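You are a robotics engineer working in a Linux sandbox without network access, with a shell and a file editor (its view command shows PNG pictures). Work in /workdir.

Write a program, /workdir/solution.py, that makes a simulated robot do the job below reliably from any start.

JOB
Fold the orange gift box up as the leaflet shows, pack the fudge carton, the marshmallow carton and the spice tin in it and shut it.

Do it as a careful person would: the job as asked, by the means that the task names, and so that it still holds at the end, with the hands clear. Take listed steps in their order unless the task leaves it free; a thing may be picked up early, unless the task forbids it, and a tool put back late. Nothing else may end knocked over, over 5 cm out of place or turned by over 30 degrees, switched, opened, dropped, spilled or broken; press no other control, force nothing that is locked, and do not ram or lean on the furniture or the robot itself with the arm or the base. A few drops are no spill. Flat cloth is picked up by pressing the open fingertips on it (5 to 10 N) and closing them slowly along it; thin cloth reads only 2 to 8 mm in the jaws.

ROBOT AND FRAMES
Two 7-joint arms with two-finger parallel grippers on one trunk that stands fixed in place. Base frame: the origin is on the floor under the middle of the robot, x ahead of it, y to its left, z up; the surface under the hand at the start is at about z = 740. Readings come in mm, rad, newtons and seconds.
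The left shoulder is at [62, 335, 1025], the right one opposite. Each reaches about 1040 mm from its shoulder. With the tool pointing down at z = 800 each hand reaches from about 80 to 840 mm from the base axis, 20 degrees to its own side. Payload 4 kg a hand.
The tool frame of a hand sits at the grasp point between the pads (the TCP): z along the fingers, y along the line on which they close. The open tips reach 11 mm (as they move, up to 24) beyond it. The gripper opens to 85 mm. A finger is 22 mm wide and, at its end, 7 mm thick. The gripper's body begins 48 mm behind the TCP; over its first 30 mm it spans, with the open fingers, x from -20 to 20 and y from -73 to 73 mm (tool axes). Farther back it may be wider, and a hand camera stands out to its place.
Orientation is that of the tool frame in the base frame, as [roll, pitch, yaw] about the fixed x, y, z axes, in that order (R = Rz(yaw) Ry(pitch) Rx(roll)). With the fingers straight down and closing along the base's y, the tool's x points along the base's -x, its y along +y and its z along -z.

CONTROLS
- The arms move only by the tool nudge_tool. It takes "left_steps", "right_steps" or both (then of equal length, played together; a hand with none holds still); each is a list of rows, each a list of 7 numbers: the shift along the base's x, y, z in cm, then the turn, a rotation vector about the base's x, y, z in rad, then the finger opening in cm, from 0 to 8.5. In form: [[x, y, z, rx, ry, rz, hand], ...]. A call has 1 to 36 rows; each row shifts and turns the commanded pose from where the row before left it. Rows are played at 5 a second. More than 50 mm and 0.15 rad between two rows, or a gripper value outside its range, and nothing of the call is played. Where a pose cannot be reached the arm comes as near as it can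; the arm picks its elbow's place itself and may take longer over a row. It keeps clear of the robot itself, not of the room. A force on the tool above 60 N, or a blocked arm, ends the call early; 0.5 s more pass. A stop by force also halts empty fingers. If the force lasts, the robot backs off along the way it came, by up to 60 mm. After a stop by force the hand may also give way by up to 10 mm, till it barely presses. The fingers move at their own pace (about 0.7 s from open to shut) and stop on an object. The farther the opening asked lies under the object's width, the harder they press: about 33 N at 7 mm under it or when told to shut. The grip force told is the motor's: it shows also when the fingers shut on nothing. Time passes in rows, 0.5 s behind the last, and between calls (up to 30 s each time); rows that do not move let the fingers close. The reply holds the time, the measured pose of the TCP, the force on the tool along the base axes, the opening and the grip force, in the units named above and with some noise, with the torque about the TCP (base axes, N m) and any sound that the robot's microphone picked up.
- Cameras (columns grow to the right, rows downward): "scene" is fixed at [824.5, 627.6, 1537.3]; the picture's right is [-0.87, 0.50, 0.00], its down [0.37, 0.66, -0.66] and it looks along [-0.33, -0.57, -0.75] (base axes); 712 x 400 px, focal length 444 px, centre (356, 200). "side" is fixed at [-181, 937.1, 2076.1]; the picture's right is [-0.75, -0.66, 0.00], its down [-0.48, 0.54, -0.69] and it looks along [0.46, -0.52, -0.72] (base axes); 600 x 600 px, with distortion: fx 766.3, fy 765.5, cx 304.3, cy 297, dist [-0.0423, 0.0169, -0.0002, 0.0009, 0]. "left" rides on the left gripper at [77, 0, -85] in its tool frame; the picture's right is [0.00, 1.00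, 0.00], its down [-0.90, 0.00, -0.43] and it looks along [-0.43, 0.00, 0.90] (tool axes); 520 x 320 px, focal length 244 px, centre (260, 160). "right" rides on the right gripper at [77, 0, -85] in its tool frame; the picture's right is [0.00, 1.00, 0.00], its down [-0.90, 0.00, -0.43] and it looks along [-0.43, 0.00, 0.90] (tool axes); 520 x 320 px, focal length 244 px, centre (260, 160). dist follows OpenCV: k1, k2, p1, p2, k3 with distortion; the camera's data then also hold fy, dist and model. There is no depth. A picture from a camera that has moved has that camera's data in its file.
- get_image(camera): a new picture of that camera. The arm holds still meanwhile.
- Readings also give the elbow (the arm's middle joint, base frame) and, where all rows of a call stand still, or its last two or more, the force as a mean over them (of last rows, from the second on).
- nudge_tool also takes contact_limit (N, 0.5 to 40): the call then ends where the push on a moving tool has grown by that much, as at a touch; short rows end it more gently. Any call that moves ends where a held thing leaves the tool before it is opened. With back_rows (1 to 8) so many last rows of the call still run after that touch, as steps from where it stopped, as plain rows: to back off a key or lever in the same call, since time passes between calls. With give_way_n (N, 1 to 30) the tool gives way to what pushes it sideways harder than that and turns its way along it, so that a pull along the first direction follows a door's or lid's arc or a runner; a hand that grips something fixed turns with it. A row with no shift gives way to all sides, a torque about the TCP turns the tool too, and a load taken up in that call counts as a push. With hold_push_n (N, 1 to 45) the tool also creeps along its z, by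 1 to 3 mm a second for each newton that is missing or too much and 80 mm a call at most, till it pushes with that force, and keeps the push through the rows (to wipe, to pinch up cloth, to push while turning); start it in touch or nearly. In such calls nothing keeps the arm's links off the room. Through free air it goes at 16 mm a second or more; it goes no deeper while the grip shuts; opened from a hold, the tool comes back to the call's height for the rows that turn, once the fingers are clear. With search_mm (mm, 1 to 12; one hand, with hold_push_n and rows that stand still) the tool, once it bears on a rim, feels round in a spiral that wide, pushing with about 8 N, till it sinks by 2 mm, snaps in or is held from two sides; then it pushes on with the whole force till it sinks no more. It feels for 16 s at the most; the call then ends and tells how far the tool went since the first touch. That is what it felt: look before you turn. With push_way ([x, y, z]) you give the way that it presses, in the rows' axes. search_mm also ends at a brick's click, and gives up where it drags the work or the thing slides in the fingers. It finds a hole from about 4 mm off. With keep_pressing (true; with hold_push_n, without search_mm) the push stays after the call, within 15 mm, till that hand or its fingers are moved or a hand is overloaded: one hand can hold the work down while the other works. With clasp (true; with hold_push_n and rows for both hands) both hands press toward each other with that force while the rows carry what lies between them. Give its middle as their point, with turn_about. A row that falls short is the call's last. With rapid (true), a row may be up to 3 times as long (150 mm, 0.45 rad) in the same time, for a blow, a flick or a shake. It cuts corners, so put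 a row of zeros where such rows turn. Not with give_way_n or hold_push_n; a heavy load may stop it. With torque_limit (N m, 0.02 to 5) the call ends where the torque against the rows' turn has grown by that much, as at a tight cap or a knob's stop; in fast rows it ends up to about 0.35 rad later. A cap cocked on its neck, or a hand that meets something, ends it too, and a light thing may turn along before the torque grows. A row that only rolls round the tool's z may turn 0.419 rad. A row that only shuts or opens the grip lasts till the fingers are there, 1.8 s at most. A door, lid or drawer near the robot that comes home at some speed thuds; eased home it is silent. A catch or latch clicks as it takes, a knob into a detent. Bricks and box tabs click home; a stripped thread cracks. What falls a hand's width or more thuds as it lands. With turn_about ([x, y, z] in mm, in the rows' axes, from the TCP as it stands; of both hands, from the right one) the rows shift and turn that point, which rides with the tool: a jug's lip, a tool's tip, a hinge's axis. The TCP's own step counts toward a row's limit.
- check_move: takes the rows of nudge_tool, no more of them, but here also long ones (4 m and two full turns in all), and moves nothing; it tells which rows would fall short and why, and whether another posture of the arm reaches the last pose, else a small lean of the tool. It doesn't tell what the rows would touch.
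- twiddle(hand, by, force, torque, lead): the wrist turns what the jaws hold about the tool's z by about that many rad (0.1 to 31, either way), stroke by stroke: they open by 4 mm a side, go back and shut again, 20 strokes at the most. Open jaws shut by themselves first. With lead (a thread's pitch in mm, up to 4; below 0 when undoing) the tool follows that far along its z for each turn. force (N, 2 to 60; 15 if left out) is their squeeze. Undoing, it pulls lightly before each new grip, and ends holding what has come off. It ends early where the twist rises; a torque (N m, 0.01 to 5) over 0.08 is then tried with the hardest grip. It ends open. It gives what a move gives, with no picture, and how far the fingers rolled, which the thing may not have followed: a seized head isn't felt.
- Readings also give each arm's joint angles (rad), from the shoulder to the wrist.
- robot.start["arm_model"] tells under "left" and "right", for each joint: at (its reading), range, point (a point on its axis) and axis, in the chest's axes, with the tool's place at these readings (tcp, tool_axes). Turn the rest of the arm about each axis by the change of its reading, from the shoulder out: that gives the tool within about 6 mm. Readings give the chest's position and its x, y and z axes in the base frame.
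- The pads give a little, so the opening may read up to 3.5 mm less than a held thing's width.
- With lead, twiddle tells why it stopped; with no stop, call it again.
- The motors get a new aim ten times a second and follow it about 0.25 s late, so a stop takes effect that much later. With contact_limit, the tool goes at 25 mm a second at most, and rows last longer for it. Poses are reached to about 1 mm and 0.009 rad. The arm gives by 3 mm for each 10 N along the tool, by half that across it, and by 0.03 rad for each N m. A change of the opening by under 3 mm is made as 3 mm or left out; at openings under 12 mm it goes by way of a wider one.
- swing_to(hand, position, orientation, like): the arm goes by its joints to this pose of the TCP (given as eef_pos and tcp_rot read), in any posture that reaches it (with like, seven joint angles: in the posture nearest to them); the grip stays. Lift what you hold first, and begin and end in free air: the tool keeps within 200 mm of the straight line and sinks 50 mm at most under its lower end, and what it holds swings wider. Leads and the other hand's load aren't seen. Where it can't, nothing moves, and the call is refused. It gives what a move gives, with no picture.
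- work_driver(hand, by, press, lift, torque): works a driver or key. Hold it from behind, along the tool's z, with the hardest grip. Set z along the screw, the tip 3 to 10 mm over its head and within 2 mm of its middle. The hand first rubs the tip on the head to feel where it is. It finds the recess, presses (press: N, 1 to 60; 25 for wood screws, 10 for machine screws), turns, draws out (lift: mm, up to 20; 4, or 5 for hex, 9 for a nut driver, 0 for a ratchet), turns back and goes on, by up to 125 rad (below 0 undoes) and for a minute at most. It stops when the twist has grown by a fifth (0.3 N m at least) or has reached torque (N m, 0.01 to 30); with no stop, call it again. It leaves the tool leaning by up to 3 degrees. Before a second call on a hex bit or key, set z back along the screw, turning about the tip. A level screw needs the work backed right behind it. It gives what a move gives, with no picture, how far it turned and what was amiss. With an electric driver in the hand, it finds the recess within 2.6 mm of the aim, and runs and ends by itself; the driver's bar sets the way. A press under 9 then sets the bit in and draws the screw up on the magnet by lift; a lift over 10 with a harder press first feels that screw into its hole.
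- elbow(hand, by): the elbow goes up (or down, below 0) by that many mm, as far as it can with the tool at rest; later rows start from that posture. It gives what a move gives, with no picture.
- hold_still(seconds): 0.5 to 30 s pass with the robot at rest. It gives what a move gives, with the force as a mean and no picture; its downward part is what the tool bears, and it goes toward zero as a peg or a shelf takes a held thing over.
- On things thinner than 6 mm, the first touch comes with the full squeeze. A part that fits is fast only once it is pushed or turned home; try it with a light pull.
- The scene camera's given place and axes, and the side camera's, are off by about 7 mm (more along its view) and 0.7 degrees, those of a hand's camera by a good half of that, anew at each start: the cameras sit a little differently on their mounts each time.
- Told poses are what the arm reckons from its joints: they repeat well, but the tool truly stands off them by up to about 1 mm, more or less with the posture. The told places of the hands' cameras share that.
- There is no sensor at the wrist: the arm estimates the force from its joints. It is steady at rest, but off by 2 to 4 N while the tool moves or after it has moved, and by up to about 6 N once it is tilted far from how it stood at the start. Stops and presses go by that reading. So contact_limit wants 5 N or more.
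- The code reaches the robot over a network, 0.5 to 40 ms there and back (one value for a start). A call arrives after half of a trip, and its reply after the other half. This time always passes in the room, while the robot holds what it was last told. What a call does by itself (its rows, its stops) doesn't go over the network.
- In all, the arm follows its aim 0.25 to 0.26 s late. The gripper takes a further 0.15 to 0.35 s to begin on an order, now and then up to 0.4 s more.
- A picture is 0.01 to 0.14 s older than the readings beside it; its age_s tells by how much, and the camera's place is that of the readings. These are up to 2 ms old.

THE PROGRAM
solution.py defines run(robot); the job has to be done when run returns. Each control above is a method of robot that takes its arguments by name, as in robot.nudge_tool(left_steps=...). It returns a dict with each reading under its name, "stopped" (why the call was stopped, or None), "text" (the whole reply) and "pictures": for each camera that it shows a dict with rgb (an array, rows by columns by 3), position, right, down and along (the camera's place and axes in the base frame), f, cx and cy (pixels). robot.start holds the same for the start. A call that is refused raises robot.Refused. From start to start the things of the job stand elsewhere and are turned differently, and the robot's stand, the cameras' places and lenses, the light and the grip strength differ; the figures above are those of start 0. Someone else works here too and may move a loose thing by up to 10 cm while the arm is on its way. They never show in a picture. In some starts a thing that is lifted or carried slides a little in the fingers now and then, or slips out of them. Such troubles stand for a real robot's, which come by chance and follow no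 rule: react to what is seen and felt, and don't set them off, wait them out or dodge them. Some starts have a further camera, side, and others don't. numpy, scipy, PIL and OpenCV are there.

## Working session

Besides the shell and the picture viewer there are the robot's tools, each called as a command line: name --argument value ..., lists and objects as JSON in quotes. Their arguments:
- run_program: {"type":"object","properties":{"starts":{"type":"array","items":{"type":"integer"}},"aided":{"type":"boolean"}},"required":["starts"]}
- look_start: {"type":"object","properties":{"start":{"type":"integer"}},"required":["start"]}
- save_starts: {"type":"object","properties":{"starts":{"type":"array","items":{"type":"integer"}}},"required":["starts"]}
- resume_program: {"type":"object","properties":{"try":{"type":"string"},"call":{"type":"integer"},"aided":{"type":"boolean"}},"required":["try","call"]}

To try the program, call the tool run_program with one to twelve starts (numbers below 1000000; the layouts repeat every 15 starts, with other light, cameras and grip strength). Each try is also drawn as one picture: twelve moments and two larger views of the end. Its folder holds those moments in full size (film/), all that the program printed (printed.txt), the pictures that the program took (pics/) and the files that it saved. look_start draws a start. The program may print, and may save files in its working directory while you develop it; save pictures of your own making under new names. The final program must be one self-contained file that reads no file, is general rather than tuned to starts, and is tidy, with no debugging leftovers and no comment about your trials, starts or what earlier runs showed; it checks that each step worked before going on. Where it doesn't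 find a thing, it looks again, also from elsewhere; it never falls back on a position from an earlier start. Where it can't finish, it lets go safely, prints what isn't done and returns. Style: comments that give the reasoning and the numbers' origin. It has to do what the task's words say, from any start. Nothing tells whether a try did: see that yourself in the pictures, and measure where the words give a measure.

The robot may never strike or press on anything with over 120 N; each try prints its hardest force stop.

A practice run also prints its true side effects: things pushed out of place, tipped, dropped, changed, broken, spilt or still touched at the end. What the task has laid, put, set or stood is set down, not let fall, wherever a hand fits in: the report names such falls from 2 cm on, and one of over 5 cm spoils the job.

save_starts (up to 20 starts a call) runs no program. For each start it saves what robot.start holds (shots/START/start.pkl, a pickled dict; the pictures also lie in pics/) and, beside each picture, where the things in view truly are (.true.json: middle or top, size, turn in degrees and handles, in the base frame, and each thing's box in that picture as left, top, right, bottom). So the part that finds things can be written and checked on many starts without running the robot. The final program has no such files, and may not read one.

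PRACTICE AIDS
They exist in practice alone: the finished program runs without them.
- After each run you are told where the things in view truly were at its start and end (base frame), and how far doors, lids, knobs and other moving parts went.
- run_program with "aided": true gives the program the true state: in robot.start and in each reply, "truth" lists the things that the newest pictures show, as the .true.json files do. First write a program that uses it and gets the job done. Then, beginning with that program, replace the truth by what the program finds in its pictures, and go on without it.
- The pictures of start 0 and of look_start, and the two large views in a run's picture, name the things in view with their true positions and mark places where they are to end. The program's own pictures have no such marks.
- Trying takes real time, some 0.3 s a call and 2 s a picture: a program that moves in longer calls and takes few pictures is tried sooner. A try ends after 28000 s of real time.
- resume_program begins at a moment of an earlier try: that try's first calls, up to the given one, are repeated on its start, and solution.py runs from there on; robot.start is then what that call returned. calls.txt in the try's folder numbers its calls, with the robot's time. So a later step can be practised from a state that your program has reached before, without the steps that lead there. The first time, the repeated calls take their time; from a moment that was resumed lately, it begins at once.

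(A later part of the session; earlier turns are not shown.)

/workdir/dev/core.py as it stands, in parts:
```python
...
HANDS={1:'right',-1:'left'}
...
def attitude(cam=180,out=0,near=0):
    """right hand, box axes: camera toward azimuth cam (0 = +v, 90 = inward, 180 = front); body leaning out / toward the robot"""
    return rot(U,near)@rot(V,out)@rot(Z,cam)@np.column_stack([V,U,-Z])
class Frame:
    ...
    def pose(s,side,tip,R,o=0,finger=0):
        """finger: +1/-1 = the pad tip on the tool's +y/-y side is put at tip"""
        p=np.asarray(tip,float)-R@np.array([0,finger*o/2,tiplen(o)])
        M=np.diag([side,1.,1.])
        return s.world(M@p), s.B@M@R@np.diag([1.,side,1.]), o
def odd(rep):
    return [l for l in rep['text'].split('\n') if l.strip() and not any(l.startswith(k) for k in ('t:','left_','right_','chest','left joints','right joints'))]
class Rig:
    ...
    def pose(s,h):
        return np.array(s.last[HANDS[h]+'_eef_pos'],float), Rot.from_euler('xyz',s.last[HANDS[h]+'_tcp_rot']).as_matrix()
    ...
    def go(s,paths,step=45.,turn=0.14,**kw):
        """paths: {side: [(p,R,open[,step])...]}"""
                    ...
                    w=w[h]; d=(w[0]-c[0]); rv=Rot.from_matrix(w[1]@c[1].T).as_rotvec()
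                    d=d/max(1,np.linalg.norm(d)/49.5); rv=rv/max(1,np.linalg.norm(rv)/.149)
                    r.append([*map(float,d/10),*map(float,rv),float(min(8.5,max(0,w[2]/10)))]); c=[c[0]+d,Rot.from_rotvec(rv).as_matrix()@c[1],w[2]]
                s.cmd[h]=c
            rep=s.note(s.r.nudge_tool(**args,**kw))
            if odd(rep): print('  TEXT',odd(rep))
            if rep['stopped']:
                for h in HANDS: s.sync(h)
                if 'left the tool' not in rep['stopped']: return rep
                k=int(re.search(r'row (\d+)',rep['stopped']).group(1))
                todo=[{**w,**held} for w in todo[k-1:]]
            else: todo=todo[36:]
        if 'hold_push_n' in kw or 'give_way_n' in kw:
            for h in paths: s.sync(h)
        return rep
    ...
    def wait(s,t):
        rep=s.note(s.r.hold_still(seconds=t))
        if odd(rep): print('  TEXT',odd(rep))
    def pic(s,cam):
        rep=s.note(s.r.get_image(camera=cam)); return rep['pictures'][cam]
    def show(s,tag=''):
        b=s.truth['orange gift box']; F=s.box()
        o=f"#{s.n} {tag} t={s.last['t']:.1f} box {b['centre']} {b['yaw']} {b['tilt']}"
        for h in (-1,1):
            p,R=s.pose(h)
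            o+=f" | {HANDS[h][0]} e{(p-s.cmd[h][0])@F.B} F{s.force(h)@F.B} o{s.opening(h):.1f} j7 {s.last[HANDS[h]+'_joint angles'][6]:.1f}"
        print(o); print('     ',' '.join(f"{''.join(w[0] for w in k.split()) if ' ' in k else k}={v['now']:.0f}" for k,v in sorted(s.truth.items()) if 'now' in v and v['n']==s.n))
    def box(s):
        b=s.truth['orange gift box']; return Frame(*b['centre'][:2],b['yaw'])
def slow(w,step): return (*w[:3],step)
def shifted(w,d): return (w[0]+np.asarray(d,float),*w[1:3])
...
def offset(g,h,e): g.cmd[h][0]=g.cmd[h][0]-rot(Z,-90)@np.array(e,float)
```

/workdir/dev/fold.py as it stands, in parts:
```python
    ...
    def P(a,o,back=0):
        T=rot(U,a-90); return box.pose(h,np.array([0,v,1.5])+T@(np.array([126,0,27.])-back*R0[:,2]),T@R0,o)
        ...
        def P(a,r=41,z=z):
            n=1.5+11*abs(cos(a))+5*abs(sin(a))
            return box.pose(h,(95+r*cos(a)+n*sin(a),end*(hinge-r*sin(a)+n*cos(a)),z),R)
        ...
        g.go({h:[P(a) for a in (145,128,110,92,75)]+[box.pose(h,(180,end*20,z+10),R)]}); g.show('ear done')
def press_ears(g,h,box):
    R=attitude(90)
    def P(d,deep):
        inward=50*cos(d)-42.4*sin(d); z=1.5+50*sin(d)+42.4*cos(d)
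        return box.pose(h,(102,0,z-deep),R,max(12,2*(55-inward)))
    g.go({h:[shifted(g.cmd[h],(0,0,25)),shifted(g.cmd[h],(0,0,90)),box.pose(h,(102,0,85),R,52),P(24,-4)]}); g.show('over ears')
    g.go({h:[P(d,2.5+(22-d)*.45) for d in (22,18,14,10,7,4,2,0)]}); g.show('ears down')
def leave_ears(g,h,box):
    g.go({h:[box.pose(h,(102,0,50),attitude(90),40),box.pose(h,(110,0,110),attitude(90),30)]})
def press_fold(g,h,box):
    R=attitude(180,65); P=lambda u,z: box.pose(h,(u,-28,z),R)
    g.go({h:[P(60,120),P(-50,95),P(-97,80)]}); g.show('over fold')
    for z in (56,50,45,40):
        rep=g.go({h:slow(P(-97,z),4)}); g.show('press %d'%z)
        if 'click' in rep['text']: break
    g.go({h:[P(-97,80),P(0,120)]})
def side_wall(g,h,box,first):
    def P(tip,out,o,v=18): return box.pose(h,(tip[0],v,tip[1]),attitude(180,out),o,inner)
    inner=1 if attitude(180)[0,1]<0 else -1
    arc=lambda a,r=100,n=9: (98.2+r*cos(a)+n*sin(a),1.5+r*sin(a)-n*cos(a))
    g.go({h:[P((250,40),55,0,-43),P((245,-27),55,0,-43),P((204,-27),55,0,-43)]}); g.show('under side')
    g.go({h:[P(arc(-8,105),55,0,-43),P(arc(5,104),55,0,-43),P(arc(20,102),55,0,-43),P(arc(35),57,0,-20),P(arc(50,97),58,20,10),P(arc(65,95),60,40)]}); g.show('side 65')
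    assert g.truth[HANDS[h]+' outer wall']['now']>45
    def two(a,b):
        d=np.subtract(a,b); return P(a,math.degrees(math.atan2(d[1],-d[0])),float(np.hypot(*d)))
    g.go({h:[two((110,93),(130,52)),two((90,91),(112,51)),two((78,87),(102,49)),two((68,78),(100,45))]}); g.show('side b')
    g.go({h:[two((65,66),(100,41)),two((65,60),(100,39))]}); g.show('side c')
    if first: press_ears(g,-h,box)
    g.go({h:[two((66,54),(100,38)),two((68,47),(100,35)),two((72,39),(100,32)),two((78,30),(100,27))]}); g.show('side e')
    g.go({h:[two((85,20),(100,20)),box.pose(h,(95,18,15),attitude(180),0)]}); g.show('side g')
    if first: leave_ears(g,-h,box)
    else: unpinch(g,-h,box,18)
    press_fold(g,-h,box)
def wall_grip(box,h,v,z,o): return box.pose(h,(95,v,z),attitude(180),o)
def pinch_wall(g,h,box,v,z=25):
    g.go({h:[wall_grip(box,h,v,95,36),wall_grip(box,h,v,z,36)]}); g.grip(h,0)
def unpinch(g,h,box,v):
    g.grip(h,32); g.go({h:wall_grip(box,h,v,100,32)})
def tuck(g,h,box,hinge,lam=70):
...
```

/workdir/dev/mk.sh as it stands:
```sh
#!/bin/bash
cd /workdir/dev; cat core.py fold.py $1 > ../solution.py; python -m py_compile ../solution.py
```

```bash
cd /workdir; python - <<'E'
s=open('dev/core.py').read()
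s=s.replace("if 'left the tool' not in rep['stopped']: return rep","if 'left the tool' not in rep['stopped']:\n                    assert 'passed its limit' not in rep['stopped']\n                    return rep")
s=s.replace("'left joints','right joints'","'left joints','right joints','stops so far'")
open('dev/core.py','w').write(s)
s=open('dev/fold.py').read()
a=s.index("def press_ears"); b=s.index("def press_fold")
s=s[:a]+'''def press_ears(g,h,box):
    R=attitude(90); P=lambda z,o: box.pose(h,(96,0,z),R,o)
    g.go({h:[shifted(g.cmd[h],(0,0,25)),shifted(g.cmd[h],(0,0,90)),P(90,85),P(70,85)]}); g.show('over ears')
    g.go({h:slow(P(54,85),4)}); g.show('on ears'); g.pic(HANDS[h])
    g.go({h:[P(54-10*k/7,85-30*k/7) for k in range(1,8)]}); g.show('ears half')
    g.go({h:[P(44-10*k/7,55-28*k/7) for k in range(1,8)]}); g.pic(HANDS[h]); g.show('ears down')
def leave_ears(g,h,box):
    g.go({h:[box.pose(h,(96,0,55),attitude(90),27),box.pose(h,(110,0,110),attitude(90),27)]})
'''+s[b:]
a=s.index("    g.go({h:[two((110,93)"); b=s.index("    g.go({h:[two((85,20)")
s=s[:a]+'''    if first:
        g.go({h:[two((110,93),(130,52)),two((90,91),(112,51))]}); g.show('side a'); g.wait(1.5)
        g.go({h:[two((110,93),(130,52)),P(arc(65,95),60,40),P(arc(50,95),60,40)]}); g.show('eased')
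        press_ears(g,-h,box)
        g.go({h:P(arc(65,95),60,40)})
    g.go({h:[two((110,93),(130,52)),two((90,91),(112,51))]}); g.show('side a')
    g.go({h:[two((78,87),(102,49)),two((68,78),(100,45))]}); g.show('side b')
    g.go({h:[two((65,66),(100,41)),two((65,60),(100,39))]}); g.show('side c')
    g.go({h:[two((66,54),(100,38)),two((68,47),(100,35))]}); g.show('side d')
    g.go({h:[two((72,39),(100,32)),two((78,30),(100,27))]}); g.show('side e')
'''+s[b:]
open('dev/fold.py','w').write(s)
E
sed -n 58,61p runs/027_start4/calls.txt
cat > dev/m3.py <<'E'
def run(robot):
    g=Rig(robot); offset(g,1,(-.9,.6,10)); g.show('resumed'); box=g.box()
    side_wall(g,-1,g.box(),True); box=g.box()
    g.go({-1:wall_grip(box,-1,18,9,0),1:box.pose(1,(200,-30,120),attitude(180,55))}); g.pic('right'); g.show('ready')
    side_wall(g,1,g.box(),False); g.pic('side'); g.show('done')
E
dev/mk.sh m3.py
```

```text
58 150.0 s hold_still
59 152.7 s nudge_tool
60 154.4 s nudge_tool
61 156.6 s nudge_tool
```

resume_program --try "runs/027_start4" --call 59 --aided true

```text
start 4: the program crashed; ended at 207 s after 28 calls; force stops 1, the hardest at 67 N; side effects: gift box left side is still touched; gift box left inner is still touched; picture: runs/028_start4/film.png
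truly, at the start (base frame, mm): orange gift box middle [591.0, -22.0, 741.0], turned -95.0 degrees; fudge carton middle [772.0, 188.0, 755.0], turned 84.0 degrees; orange gift box inside top [595.0, -22.0, 743.0], turned -95.0 degrees; marshmallow carton middle [680.0, 263.0, 756.0], turned -137.0 degrees; spice tin middle [566.0, -516.0, 756.0], turned 52.0 degrees; orange gift box right inner wall middle [576.0, -213.0, 741.0], turned to 0.0 degrees (shut 90.0, open 0.0); orange gift box right front ear middle [492.0, -136.0, 741.0], turned to -0.0 degrees (shut 90.0, open 0.0); orange gift box right wall top middle [578.0, -181.0, 741.0], turned to 0.0 degrees (shut 90.0, open 0.0); orange gift box right outer wall middle [581.0, -149.0, 741.0], turned to 0.0 degrees (shut 90.0, open 0.0); orange gift box right back ear middle [670.0, -151.0, 741.0], turned to 0.0 degrees (shut 90.0, open 0.0); orange gift box left front ear middle [512.0, 107.0, 741.0], turned to -0.0 degrees (shut 90.0, open 0.0); orange gift box front wall middle [501.0, -14.0, 741.0], turned to 0.0 degrees (shut 90.0, open 0.0); orange gift box left inner wall middle [607.0, 169.0, 741.0], turned to 0.0 degrees (shut 90.0, open 0.0); orange gift box left wall top middle [604.0, 138.0, 741.0], turned to 0.0 degrees (shut 90.0, open 0.0); orange gift box left outer wall middle [602.0, 105.0, 741.0], turned to 0.0 degrees (shut 90.0, open 0.0); orange gift box back wall middle [682.0, -29.0, 741.0], turned to -0.0 degrees (shut 90.0, open 0.0)
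truly, at the end (base frame, mm): orange gift box middle [472.0, -31.0, 741.0], turned -90.0 degrees; fudge carton middle [772.0, 188.0, 755.0], turned 84.0 degrees; orange gift box inside top [476.0, -31.0, 743.0], turned -90.0 degrees; marshmallow carton middle [680.0, 263.0, 756.0], turned -137.0 degrees; spice tin middle [566.0, -516.0, 756.0], turned 52.0 degrees; orange gift box left wall top middle [472.0, 64.0, 800.0], turned to 79.8 degrees (shut 90.0, open 0.0); orange gift box left inner wall middle [472.0, 61.0, 772.0], turned to 100.6 degrees (shut 90.0, open 0.0); orange gift box left outer wall middle [472.0, 67.0, 771.0], turned to 90.0 degrees (shut 90.0, open 0.0); orange gift box left back ear middle [507.0, 64.0, 770.0], turned to 89.6 degrees (shut 90.0, open 0.0); orange gift box left front ear middle [439.0, 64.0, 769.0], turned to 89.6 degrees (shut 90.0, open 0.0); orange gift box right inner wall middle [471.0, -223.0, 742.0], turned to -0.0 degrees (shut 90.0, open 0.0); orange gift box left lid wing middle [539.0, 77.0, 861.0], turned to -0.4 degrees (shut 90.0, open 0.0); orange gift box back wall middle [534.0, -31.0, 771.0], turned to 88.3 degrees (shut 90.0, open 0.0); orange gift box right wall top middle [472.0, -191.0, 742.0], turned to 0.2 degrees (shut 90.0, open 0.0); orange gift box front wall middle [411.0, -31.0, 770.0], turned to 91.1 degrees (shut 90.0, open 0.0); orange gift box lid middle [538.0, -31.0, 859.0], turned to -1.3 degrees (shut 90.0, open 0.0)
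truly, parts that move: orange gift box right inner wall turns from 90 (shut) to 0 (open) degrees: 0 at the start, 0 to 0 on the way, -0 at the end; orange gift box right front ear turns from 90 (shut) to 0 (open) degrees: -0 at the start, -0 to 160.1 on the way, 91.1 at the end; orange gift box right wall top turns from 90 (shut) to 0 (open) degrees: 0 at the start, 0 to 0.3 on the way, 0.2 at the end; orange gift box right outer wall turns from 90 (shut) to 0 (open) degrees: 0 at the start, 0 to 0.7 on the way, 0.5 at the end; orange gift box right back ear turns from 90 (shut) to 0 (open) degrees: 0 at the start, -0.9 to 152.9 on the way, 86.9 at the end; orange gift box left front ear turns from 90 (shut) to 0 (open) degrees: -0 at the start, -0 to 159.8 on the way, 89.6 at the end; orange gift box front wall turns from 90 (shut) to 0 (open) degrees: 0 at the start, 0 to 92.2 on the way, 91.1 at the end; orange gift box left inner wall turns from 90 (shut) to 0 (open) degrees: 0 at the start, 0 to 109.8 on the way, 100.6 at the end
1.2] o29.2 j7 0.8
      lbe=90 lfe=90 liw=110 llw=-0 low=90 lwt=70 rbe=93 rfe=94 rlw=11 row=0 rwt=0
#20 over fold t=196.3 box [467.0, -30.0, 742.0] -90.0 0 | l e[4.2 0.7 8.5] F[ 1.4 -2.  13.4] o9.2 j7 1.9 | r e[-0.1 -0.4 -2. ] F[-3.6  2.8 -0.5] o0.0 j7 2.3
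      bw=88 fw=91 lbe=90 lfe=90 liw=109 llw=-0 low=90 lwt=71 lid=-1 rfe=91 tf=-0
#21 press 56 t=198.0 box [467.0, -30.0, 743.0] -90.0 1 | l e[3.8 0.9 8.2] F[ 0.3 -1.5 13.3] o9.2 j7 1.9 | r e[-0.1 -0.4 10. ] F[ 1.1  1.2 19.9] o0.0 j7 2.3
      bw=88 fw=91 lbe=90 lfe=90 liw=109 llw=-0 low=90 lwt=72 lid=-1 rfe=91 tf=-0
#22 press 50 t=199.0 box [467.0, -30.0, 744.0] -91.0 1 | l e[3.5 1.  8.1] F[ 0.  -1.1 13. ] o9.2 j7 1.9 | r e[-0.2 -0.4 15.6] F[ 3.3 -0.2 30.5] o0.0 j7 2.3
      bw=88 fw=91 lbe=90 lfe=90 liw=108 llw=-0 low=90 lwt=72 lid=-1 rfe=91 tf=-0
#23 press 45 t=199.9 box [467.0, -29.0, 744.0] -91.0 1 | l e[3.2 1.4 8. ] F[-0.4 -0.7 12.2] o9.5 j7 1.9 | r e[-0.3 -0.3 19.9] F[ 5.2 -1.1 39.3] o0.0 j7 2.3
      bw=88 fw=91 lbe=90 lfe=90 liw=106 llw=-0 low=90 lwt=74 lid=-1 rfe=91 tf=-0
#24 press 40 t=200.8 box [467.0, -29.0, 744.0] -91.0 2 | l e[2.9 1.5 7.5] F[-0.6 -0.2 11.2] o9.5 j7 1.9 | r e[-0.3 -0.3 23.9] F[ 5.9 -1.4 45.4] o0.0 j7 2.3
      bw=88 fw=91 lbe=90 lfe=90 liw=101 llw=-0 low=90 lwt=80 lid=-1 rfe=91 tf=-0
  TEXT ['heard: click, click']
#27 ready t=205.2 box [471.0, -30.0, 741.0] -90.0 0 | l e[ 1.9 -0.4 13.5] F[-4.5 -8.  24. ] o9.5 j7 1.9 | r e[-0.4 -0.3 -2.5] F[-2.4  2.6 -1.1] o0.0 j7 2.7
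      bw=88 fw=91 lbe=90 lfe=90 liw=101 llw=-0 low=90 lwt=80 lid=-1 riw=-0 rlw=16
  TEXT ['stopped in row 6 (right hand): the force on the tool passed its limit at 67 N (the readings are from after the stop); the commanded pose is now the measured one']
Traceback (most recent call last):
  File "solution.py", line 261, in run
    side_wall(g,1,g.box(),False); g.pic('side'); g.show('done')
    ~~~~~~~~~^^^^^^^^^^^^^^^^^^^
  File "solution.py", line 217, in side_wall
    g.go({h:[P((250,40),55,0,-43),P((245,-27),55,0,-43),P((204,-27),55,0,-43)]}); g.show('under side')
    ~~~~^^^^^^^^^^^^^^^^^^^^^^^^^^^^^^^^^^^^^^^^^^^^^^^^^^^^^^^^^^^^^^^^^^^^^^^^
  File "solution.py", line 81, in go
    assert 'passed its limit' not in rep['stopped']
           ^^^^^^^^^^^^^^^^^^^^^^^^^^^^^^^^^^^^^^^^
AssertionError
```

```bash
cd /workdir; cat runs/028_start4/printed.txt | cut -c1-175 | head -42
```

```text
#0 resumed t=152.7 box [462.0, -26.0, 741.0] -90.0 0 | l e[0. 0. 0.] F[-1.1  0.2  1.6] o0.0 j7 2.6 | r e[-0.9  0.6 10. ] F[ 3.  -3.2 23.3] o0.0 j7 2.0
      
#1 under side t=154.4 box [462.0, -26.0, 741.0] -90.0 0 | l e[ 0.6  0.5 -0.8] F[-2.2  0.6  0.7] o0.0 j7 2.7 | r e[-1.   0.7 10. ] F[ 3.3 -3.  23. ] o0.0 j7 2.0
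      bw=66 fw=68 lbe=89 lfe=90 liw=0 low=0 lwt=0 lid=0 rbe=87 rfe=91 row=1 rwt=0
#2 side 65 t=156.6 box [462.0, -26.0, 741.0] -90.0 0 | l e[ 0.4  0.2 -0.4] F[-2.2 -0.6  1.3] o40.0 j7 2.7 | r e[-1.1  0.8 10. ] F[ 3.5 -2.9 23.4] o0.0 j7 2.0
      bw=66 fw=68 lbe=89 lfe=90 liw=4 llw=0 low=60 lwt=5 rbe=87 rfe=91 row=1
#3 side a t=158.1 box [462.0, -26.0, 741.0] -90.0 0 | l e[0.1 0.2 0.2] F[-4.5  1.7  2.5] o45.5 j7 2.6 | r e[-1.2  0.8 10. ] F[ 3.3 -2.9 23.2] o0.0 j7 2.0
      bw=66 fw=68 lbe=97 lfe=98 liw=5 llw=0 low=93 lwt=6 rbe=87 rfe=91 row=1
#5 eased t=161.7 box [462.0, -26.0, 741.0] -90.0 0 | l e[0.3 0.1 0.3] F[-0.4  0.4  2.4] o39.5 j7 2.7 | r e[-1.3  0.9 10. ] F[ 3.3 -2.7 23.2] o0.0 j7 2.0
      bw=66 fw=68 lbe=89 lfe=90 liw=1 low=50 lwt=1 rbe=87 rfe=91 row=1 rwt=0
#6 over ears t=165.2 box [462.0, -27.0, 741.0] -90.0 0 | l e[0.3 0.4 0.2] F[-0.1  0.3  2.6] o39.5 j7 2.7 | r e[-0.2 -0.4 -2.4] F[ 0.3  1.8 -1.2] o84.8 j7 0.8
      lbe=89 lfe=90 liw=1 low=50 lwt=1 rbe=87 rfe=91 riw=-0 rlw=22 row=1 rwt=0
#7 on ears t=166.5 box [462.0, -27.0, 741.0] -90.0 0 | l e[0.4 0.3 0.2] F[-0.2  0.4  2.7] o39.5 j7 2.7 | r e[-0.6  1.1  2.2] F[1.4 1.1 5.4] o87.2 j7 0.8
      lbe=88 lfe=90 liw=1 low=50 lwt=1 rbe=88 rfe=91 riw=-0 rlw=22 row=1 rwt=0
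#9 ears half t=179.6 box [462.0, -27.0, 742.0] -90.0 0 | l e[0.3 0.3 0.2] F[-0.3  0.4  2.7] o39.5 j7 2.7 | r e[-1.3  0.6  3. ] F[-0.3  0.2  9.4] o57.5 j7 0.8
      fw=92 lbe=88 liw=1 low=49 lwt=1 rbe=89 rfe=92 riw=-0 rlw=13 row=1 rwt=0
#11 ears down t=183.2 box [462.0, -27.0, 741.0] -90.0 0 | l e[0.3 0.2 0.3] F[-0.4  0.2  2.4] o39.5 j7 2.7 | r e[-1.7  1.3  6. ] F[ 0.1 -1.4 14. ] o28.8 j7 0.8
      bw=90 lbe=88 liw=1 low=50 lwt=1 rbe=88 rfe=92 riw=-0 rlw=10 row=1 rwt=0
#13 side a t=185.4 box [462.0, -27.0, 742.0] -90.0 0 | l e[-0.3  0.8  0.2] F[-3.6  0.8  2.4] o45.5 j7 2.6 | r e[-1.5  1.4  5.9] F[ 0.3 -1.2 13.7] o28.8 j7 0.8
      lbe=90 lfe=90 liw=8 llw=0 low=90 lwt=9 rbe=89 rfe=92 rlw=10 row=1 rwt=0
#14 side b t=186.5 box [462.0, -27.0, 741.0] -90.0 0 | l e[-0.5  0.8  0.1] F[-3.9  1.5  3.9] o46.0 j7 2.3 | r e[-1.7  1.4  5.8] F[-0.2 -1.  13.4] o28.8 j7 0.8
      lbe=90 lfe=90 liw=12 llw=0 low=90 lwt=48 rbe=89 rfe=92 rlw=9 row=1 rwt=0
#15 side c t=187.6 box [465.0, -28.0, 742.0] -92.0 0 | l e[-4.   3.5  2.3] F[-11.    1.7   6.5] o41.2 j7 2.2 | r e[-0.6  1.1  5.6] F[ 1.3 -2.2 13.4] o28.8 j7 0.8
      lbe=89 lfe=90 liw=11 llw=6 low=84 lwt=83 rbe=90 rfe=92 rlw=9 row=1 rwt=0
#16 side d t=188.5 box [465.0, -30.0, 741.0] -91.0 0 | l e[0.8 1.5 3.1] F[-3.2  2.6  7.6] o34.0 j7 2.1 | r e[-1.6  1.2  5.4] F[-0.4 -1.4 12. ] o28.8 j7 0.8
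      lbe=89 lfe=90 liw=32 llw=-0 low=85 lwt=87 rbe=92 rfe=94 rlw=11 row=0 rwt=0
#17 side e t=189.4 box [465.0, -30.0, 741.0] -91.0 0 | l e[2.6 0.7 2.3] F[0.9 0.6 5.3] o21.5 j7 2.0 | r e[-1.7  0.8  5.2] F[-1.8 -0.8 11.6] o29.2 j7 0.8
      lbe=90 lfe=90 liw=81 llw=-0 low=88 lwt=78 rbe=92 rfe=94 rlw=11 row=0 rwt=0
#18 side g t=190.9 box [465.0, -30.0, 741.0] -91.0 0 | l e[4.3 0.5 8.5] F[ 1.7 -1.7 14.3] o9.5 j7 1.9 | r e[-1.8  1.2  4.9] F[-1.7 -1.4 11.2] o29.2 j7 0.8
      lbe=90 lfe=90 liw=110 llw=-0 low=90 lwt=70 rbe=93 rfe=94 rlw=11 row=0 rwt=0
#20 over fold t=196.3 box [467.0, -30.0, 742.0] -90.0 0 | l e[4.2 0.7 8.5] F[ 1.4 -2.  13.4] o9.2 j7 1.9 | r e[-0.1 -0.4 -2. ] F[-3.6  2.8 -0.5] o0.0 j7 2.3
      bw=88 fw=91 lbe=90 lfe=90 liw=109 llw=-0 low=90 lwt=71 lid=-1 rfe=91 tf=-0
#21 press 56 t=198.0 box [467.0, -30.0, 743.0] -90.0 1 | l e[3.8 0.9 8.2] F[ 0.3 -1.5 13.3] o9.2 j7 1.9 | r e[-0.1 -0.4 10. ] F[ 1.1  1.2 19.9] o0.0 j7 2.3
      bw=88 fw=91 lbe=90 lfe=90 liw=109 llw=-0 low=90 lwt=72 lid=-1 rfe=91 tf=-0
#22 press 50 t=199.0 box [467.0, -30.0, 744.0] -91.0 1 | l e[3.5 1.  8.1] F[ 0.  -1.1 13. ] o9.2 j7 1.9 | r e[-0.2 -0.4 15.6] F[ 3.3 -0.2 30.5] o0.0 j7 2.3
      bw=88 fw=91 lbe=90 lfe=90 liw=108 llw=-0 low=90 lwt=72 lid=-1 rfe=91 tf=-0
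#23 press 45 t=199.9 box [467.0, -29.0, 744.0] -91.0 1 | l e[3.2 1.4 8. ] F[-0.4 -0.7 12.2] o9.5 j7 1.9 | r e[-0.3 -0.3 19.9] F[ 5.2 -1.1 39.3] o0.0 j7 2.3
      bw=88 fw=91 lbe=90 lfe=90 liw=106 llw=-0 low=90 lwt=74 lid=-1 rfe=91 tf=-0
#24 press 40 t=200.8 box [467.0, -29.0, 744.0] -91.0 2 | l e[2.9 1.5 7.5] F[-0.6 -0.2 11.2] o9.5 j7 1.9 | r e[-0.3 -0.3 23.9] F[ 5.9 -1.4 45.4] o0.0 j7 2.3
      bw=88 fw=91 lbe=90 lfe=90 liw=101 llw=-0 low=90 lwt=80 lid=-1 rfe=91 tf=-0
  TEXT ['heard: click, click']
#27 ready t=205.2 box [471.0, -30.0, 741.0] -90.0 0 | l e[ 1.9 -0.4 13.5] F[-4.5 -8.  24. ] o9.5 j7 1.9 | r e[-0.4 -0.3 -2.5] F[-2.4  2.6 -1.1] o0.0 j7 2.7
```

```bash
cd /workdir; ls; ls dev runs; cat dev/core.py
```

```text
__pycache__
dev
pics
runs
shots
solution.py
start0
dev:
core.py
e1.py
e10.py
e2.py
e3.py
e4.py
e5.py
e6.py
e7.py
e8.py
e9.py
fold.py
layouts.py
lib.py
m1.py
m2.py
m3.py
mk.sh
mont.py
rect.py

runs:
002_start4
003_start0
004_start0
005_start0
006_start0
007_start0
008_start0
009_start0
010_start0
011_start0
012_start0
013_start4
014_start4
015_start4
016_start4
017_start4
018_start4
019_start4
020_start4
021_start4
022_start4
023_start4
024_start4
025_start4
026_start4
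027_start4
028_start4
import math, time, pickle, re
import numpy as np
import cv2
from scipy.spatial.transform import Rotation as Rot
np.set_printoptions(precision=1, suppress=True, linewidth=200)
TABLE=740.
HANDS={1:'right',-1:'left'}
U,V,Z=np.eye(3)
def unit(v):
    v=np.asarray(v,float); return v/np.linalg.norm(v)
def rot(axis,deg): return Rot.from_rotvec(unit(axis)*np.radians(deg)).as_matrix()
def sin(d): return math.sin(math.radians(d))
def cos(d): return math.cos(math.radians(d))
def tiplen(o): return 24-(math.sqrt(57**2-6**2)-math.sqrt(57**2-(o/2-6)**2))
def attitude(cam=180,out=0,near=0):
    """right hand, box axes: camera toward azimuth cam (0 = +v, 90 = inward, 180 = front); body leaning out / toward the robot"""
    return rot(U,near)@rot(V,out)@rot(Z,cam)@np.column_stack([V,U,-Z])
class Frame:
    def __init__(s,x,y,yaw): s.c=np.array([x,y,TABLE],float); s.yaw=yaw; s.B=rot(Z,yaw)
    def world(s,p): return s.c+s.B@np.asarray(p,float)
    def local(s,p): return (np.asarray(p,float)-s.c)@s.B
    def pose(s,side,tip,R,o=0,finger=0):
        """finger: +1/-1 = the pad tip on the tool's +y/-y side is put at tip"""
        p=np.asarray(tip,float)-R@np.array([0,finger*o/2,tiplen(o)])
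        M=np.diag([side,1.,1.])
        return s.world(M@p), s.B@M@R@np.diag([1.,side,1.]), o
def odd(rep):
    return [l for l in rep['text'].split('\n') if l.strip() and not any(l.startswith(k) for k in ('t:','left_','right_','chest','left joints','right joints','stops so far'))]
class Rig:
    def __init__(s,robot):
        s.r=robot; s.last=robot.start; s.cmd={}; s.truth={}; s.n=0
        s.note(robot.start); s.n=0
        for h in HANDS:
            s.sync(h); s.cmd[h][2]=s.last[HANDS[h]+'_opening']
    def note(s,rep):
        s.n+=1
        if 'left_eef_pos' in rep: s.last=rep
        if rep.get('truth'):
            t=rep['truth']; t=t['things'] if isinstance(t,dict) else t
            for x in t: s.truth[x['name'].replace('orange gift box ','')]=dict(x,n=s.n)
        return rep
    def pose(s,h):
        return np.array(s.last[HANDS[h]+'_eef_pos'],float), Rot.from_euler('xyz',s.last[HANDS[h]+'_tcp_rot']).as_matrix()
    def force(s,h): return np.array(s.last[HANDS[h]+'_force'])
    def opening(s,h): return s.last[HANDS[h]+'_opening']
    def sync(s,h):
        p,R=s.pose(h); s.cmd[h]=[p,R,s.cmd[h][2] if h in s.cmd else 85.]
    def go(s,paths,step=45.,turn=0.14,**kw):
        """paths: {side: [(p,R,open[,step])...]}"""
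        paths={h:(w if isinstance(w,list) else [w]) for h,w in paths.items()}
        n=max(len(w) for w in paths.values())
        rows={h:[] for h in paths}; cur={h:list(s.cmd[h]) for h in paths}; st={h:[] for h in paths}
        for i in range(n):
            tg={}; m=1
            for h,w in paths.items():
                w=w[min(i,len(w)-1)]; t=[c if a is None else a for a,c in zip(w,cur[h])]; t[0]=np.asarray(t[0],float)
                rv=Rot.from_matrix(t[1]@cur[h][1].T).as_rotvec(); tg[h]=(t,rv)
                m=max(m,math.ceil(np.linalg.norm(t[0]-cur[h][0])/(w[3] if len(w)>3 else step)-1e-6),math.ceil(np.linalg.norm(rv)/turn-1e-6))
            for h,(t,rv) in tg.items():
                for k in range(m):
                    o=cur[h][2]+(t[2]-cur[h][2])*(k+1)/m
                    rows[h].append([*map(float,(t[0]-cur[h][0])/m/10),*map(float,rv/m),float(min(8.5,max(0,o/10)))])
                    st[h].append([cur[h][0]+(t[0]-cur[h][0])*(k+1)/m,Rot.from_rotvec(rv*(k+1)/m).as_matrix()@cur[h][1],o])
                cur[h]=t
        todo=[{h:st[h][k] for h in paths} for k in range(len(st[next(iter(paths))]))]
        held={h:list(s.cmd[h]) for h in HANDS if h not in paths}
        while todo:
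            part=todo[:36]; args={}
            for h in part[0]:
                c=s.cmd[h]; args[HANDS[h]+'_steps']=r=[]
                for w in part:
                    w=w[h]; d=(w[0]-c[0]); rv=Rot.from_matrix(w[1]@c[1].T).as_rotvec()
                    d=d/max(1,np.linalg.norm(d)/49.5); rv=rv/max(1,np.linalg.norm(rv)/.149)
                    r.append([*map(float,d/10),*map(float,rv),float(min(8.5,max(0,w[2]/10)))]); c=[c[0]+d,Rot.from_rotvec(rv).as_matrix()@c[1],w[2]]
                s.cmd[h]=c
            rep=s.note(s.r.nudge_tool(**args,**kw))
            if odd(rep): print('  TEXT',odd(rep))
            if rep['stopped']:
                for h in HANDS: s.sync(h)
                if 'left the tool' not in rep['stopped']:
                    assert 'passed its limit' not in rep['stopped']
                    return rep
                k=int(re.search(r'row (\d+)',rep['stopped']).group(1))
                todo=[{**w,**held} for w in todo[k-1:]]
            else: todo=todo[36:]
        if 'hold_push_n' in kw or 'give_way_n' in kw:
            for h in paths: s.sync(h)
        return rep
    def free(s,h):
        if np.linalg.norm(s.pose(h)[0]-s.cmd[h][0])>2.5: s.sync(h)
    def grip(s,h,o): return s.go({h:(None,None,o)})
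    def wait(s,t):
        rep=s.note(s.r.hold_still(seconds=t))
        if odd(rep): print('  TEXT',odd(rep))
    def pic(s,cam):
        rep=s.note(s.r.get_image(camera=cam)); return rep['pictures'][cam]
    def show(s,tag=''):
        b=s.truth['orange gift box']; F=s.box()
        o=f"#{s.n} {tag} t={s.last['t']:.1f} box {b['centre']} {b['yaw']} {b['tilt']}"
        for h in (-1,1):
            p,R=s.pose(h)
            o+=f" | {HANDS[h][0]} e{(p-s.cmd[h][0])@F.B} F{s.force(h)@F.B} o{s.opening(h):.1f} j7 {s.last[HANDS[h]+'_joint angles'][6]:.1f}"
        print(o); print('     ',' '.join(f"{''.join(w[0] for w in k.split()) if ' ' in k else k}={v['now']:.0f}" for k,v in sorted(s.truth.items()) if 'now' in v and v['n']==s.n))
    def box(s):
        b=s.truth['orange gift box']; return Frame(*b['centre'][:2],b['yaw'])
def slow(w,step): return (*w[:3],step)
def shifted(w,d): return (w[0]+np.asarray(d,float),*w[1:3])
class Arm:
    def __init__(s,start,h):
        m=start['arm_model'][HANDS[h]]
        C=np.array(start['chest axes'],float).T; c=np.array(start['chest position'],float)
        s.q0=np.array(m['at']); s.rng=np.array(m['range'])
        s.pt=np.array(m['point'])@C.T+c; s.ax=np.array([unit(C@a) for a in np.array(m['axis'])])
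        s.p0=C@np.array(m['tcp'])+c; s.R0=C@np.array(m['tool_axes']).T
    def fk(s,q):
        Rs=Rot.from_rotvec(s.ax*(q-s.q0)[:,None]).as_matrix()
        R=np.eye(3); t=np.zeros(3); P=[];A=[]
        for Ri,pt,ax in zip(Rs,s.pt,s.ax):
            P.append(R@pt+t);A.append(R@ax)
            t=t+R@(pt-Ri@pt); R=R@Ri
        return R@s.p0+t,R@s.R0,np.array(P),np.array(A)
    def ik(s,p,R,q,it=80):
        q=np.array(q,float)
        for i in range(it):
            pp,RR,P,A=s.fk(q)
            e=np.r_[(p-pp)/300,Rot.from_matrix(R@RR.T).as_rotvec()]
            J=np.vstack([np.cross(A,pp-P).T/300,A.T])
            d=J.T@np.linalg.solve(J@J.T+1e-3*np.eye(6),e)
            q=np.clip(q+d/max(1,np.abs(d).max()/.3),s.rng[:,0]+.03,s.rng[:,1]-.03)
        return q,np.linalg.norm(e[:3])*300,np.linalg.norm(e[3:])
def swing(g,h,w):
    like,e,_=Arm(g.r.start,h).ik(w[0],w[1],[0.2,.5,0,1.5,0,1.2,0])
    print('swing',h,like.round(2).tolist(),round(e,1))
    g.note(g.r.swing_to(hand=HANDS[h],position=[float(x) for x in w[0]],orientation=[float(x) for x in Rot.from_matrix(w[1]).as_euler('xyz')],like=[float(x) for x in like]))
    g.cmd[h][:2]=w[:2]
def offset(g,h,e): g.cmd[h][0]=g.cmd[h][0]-rot(Z,-90)@np.array(e,float)
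```

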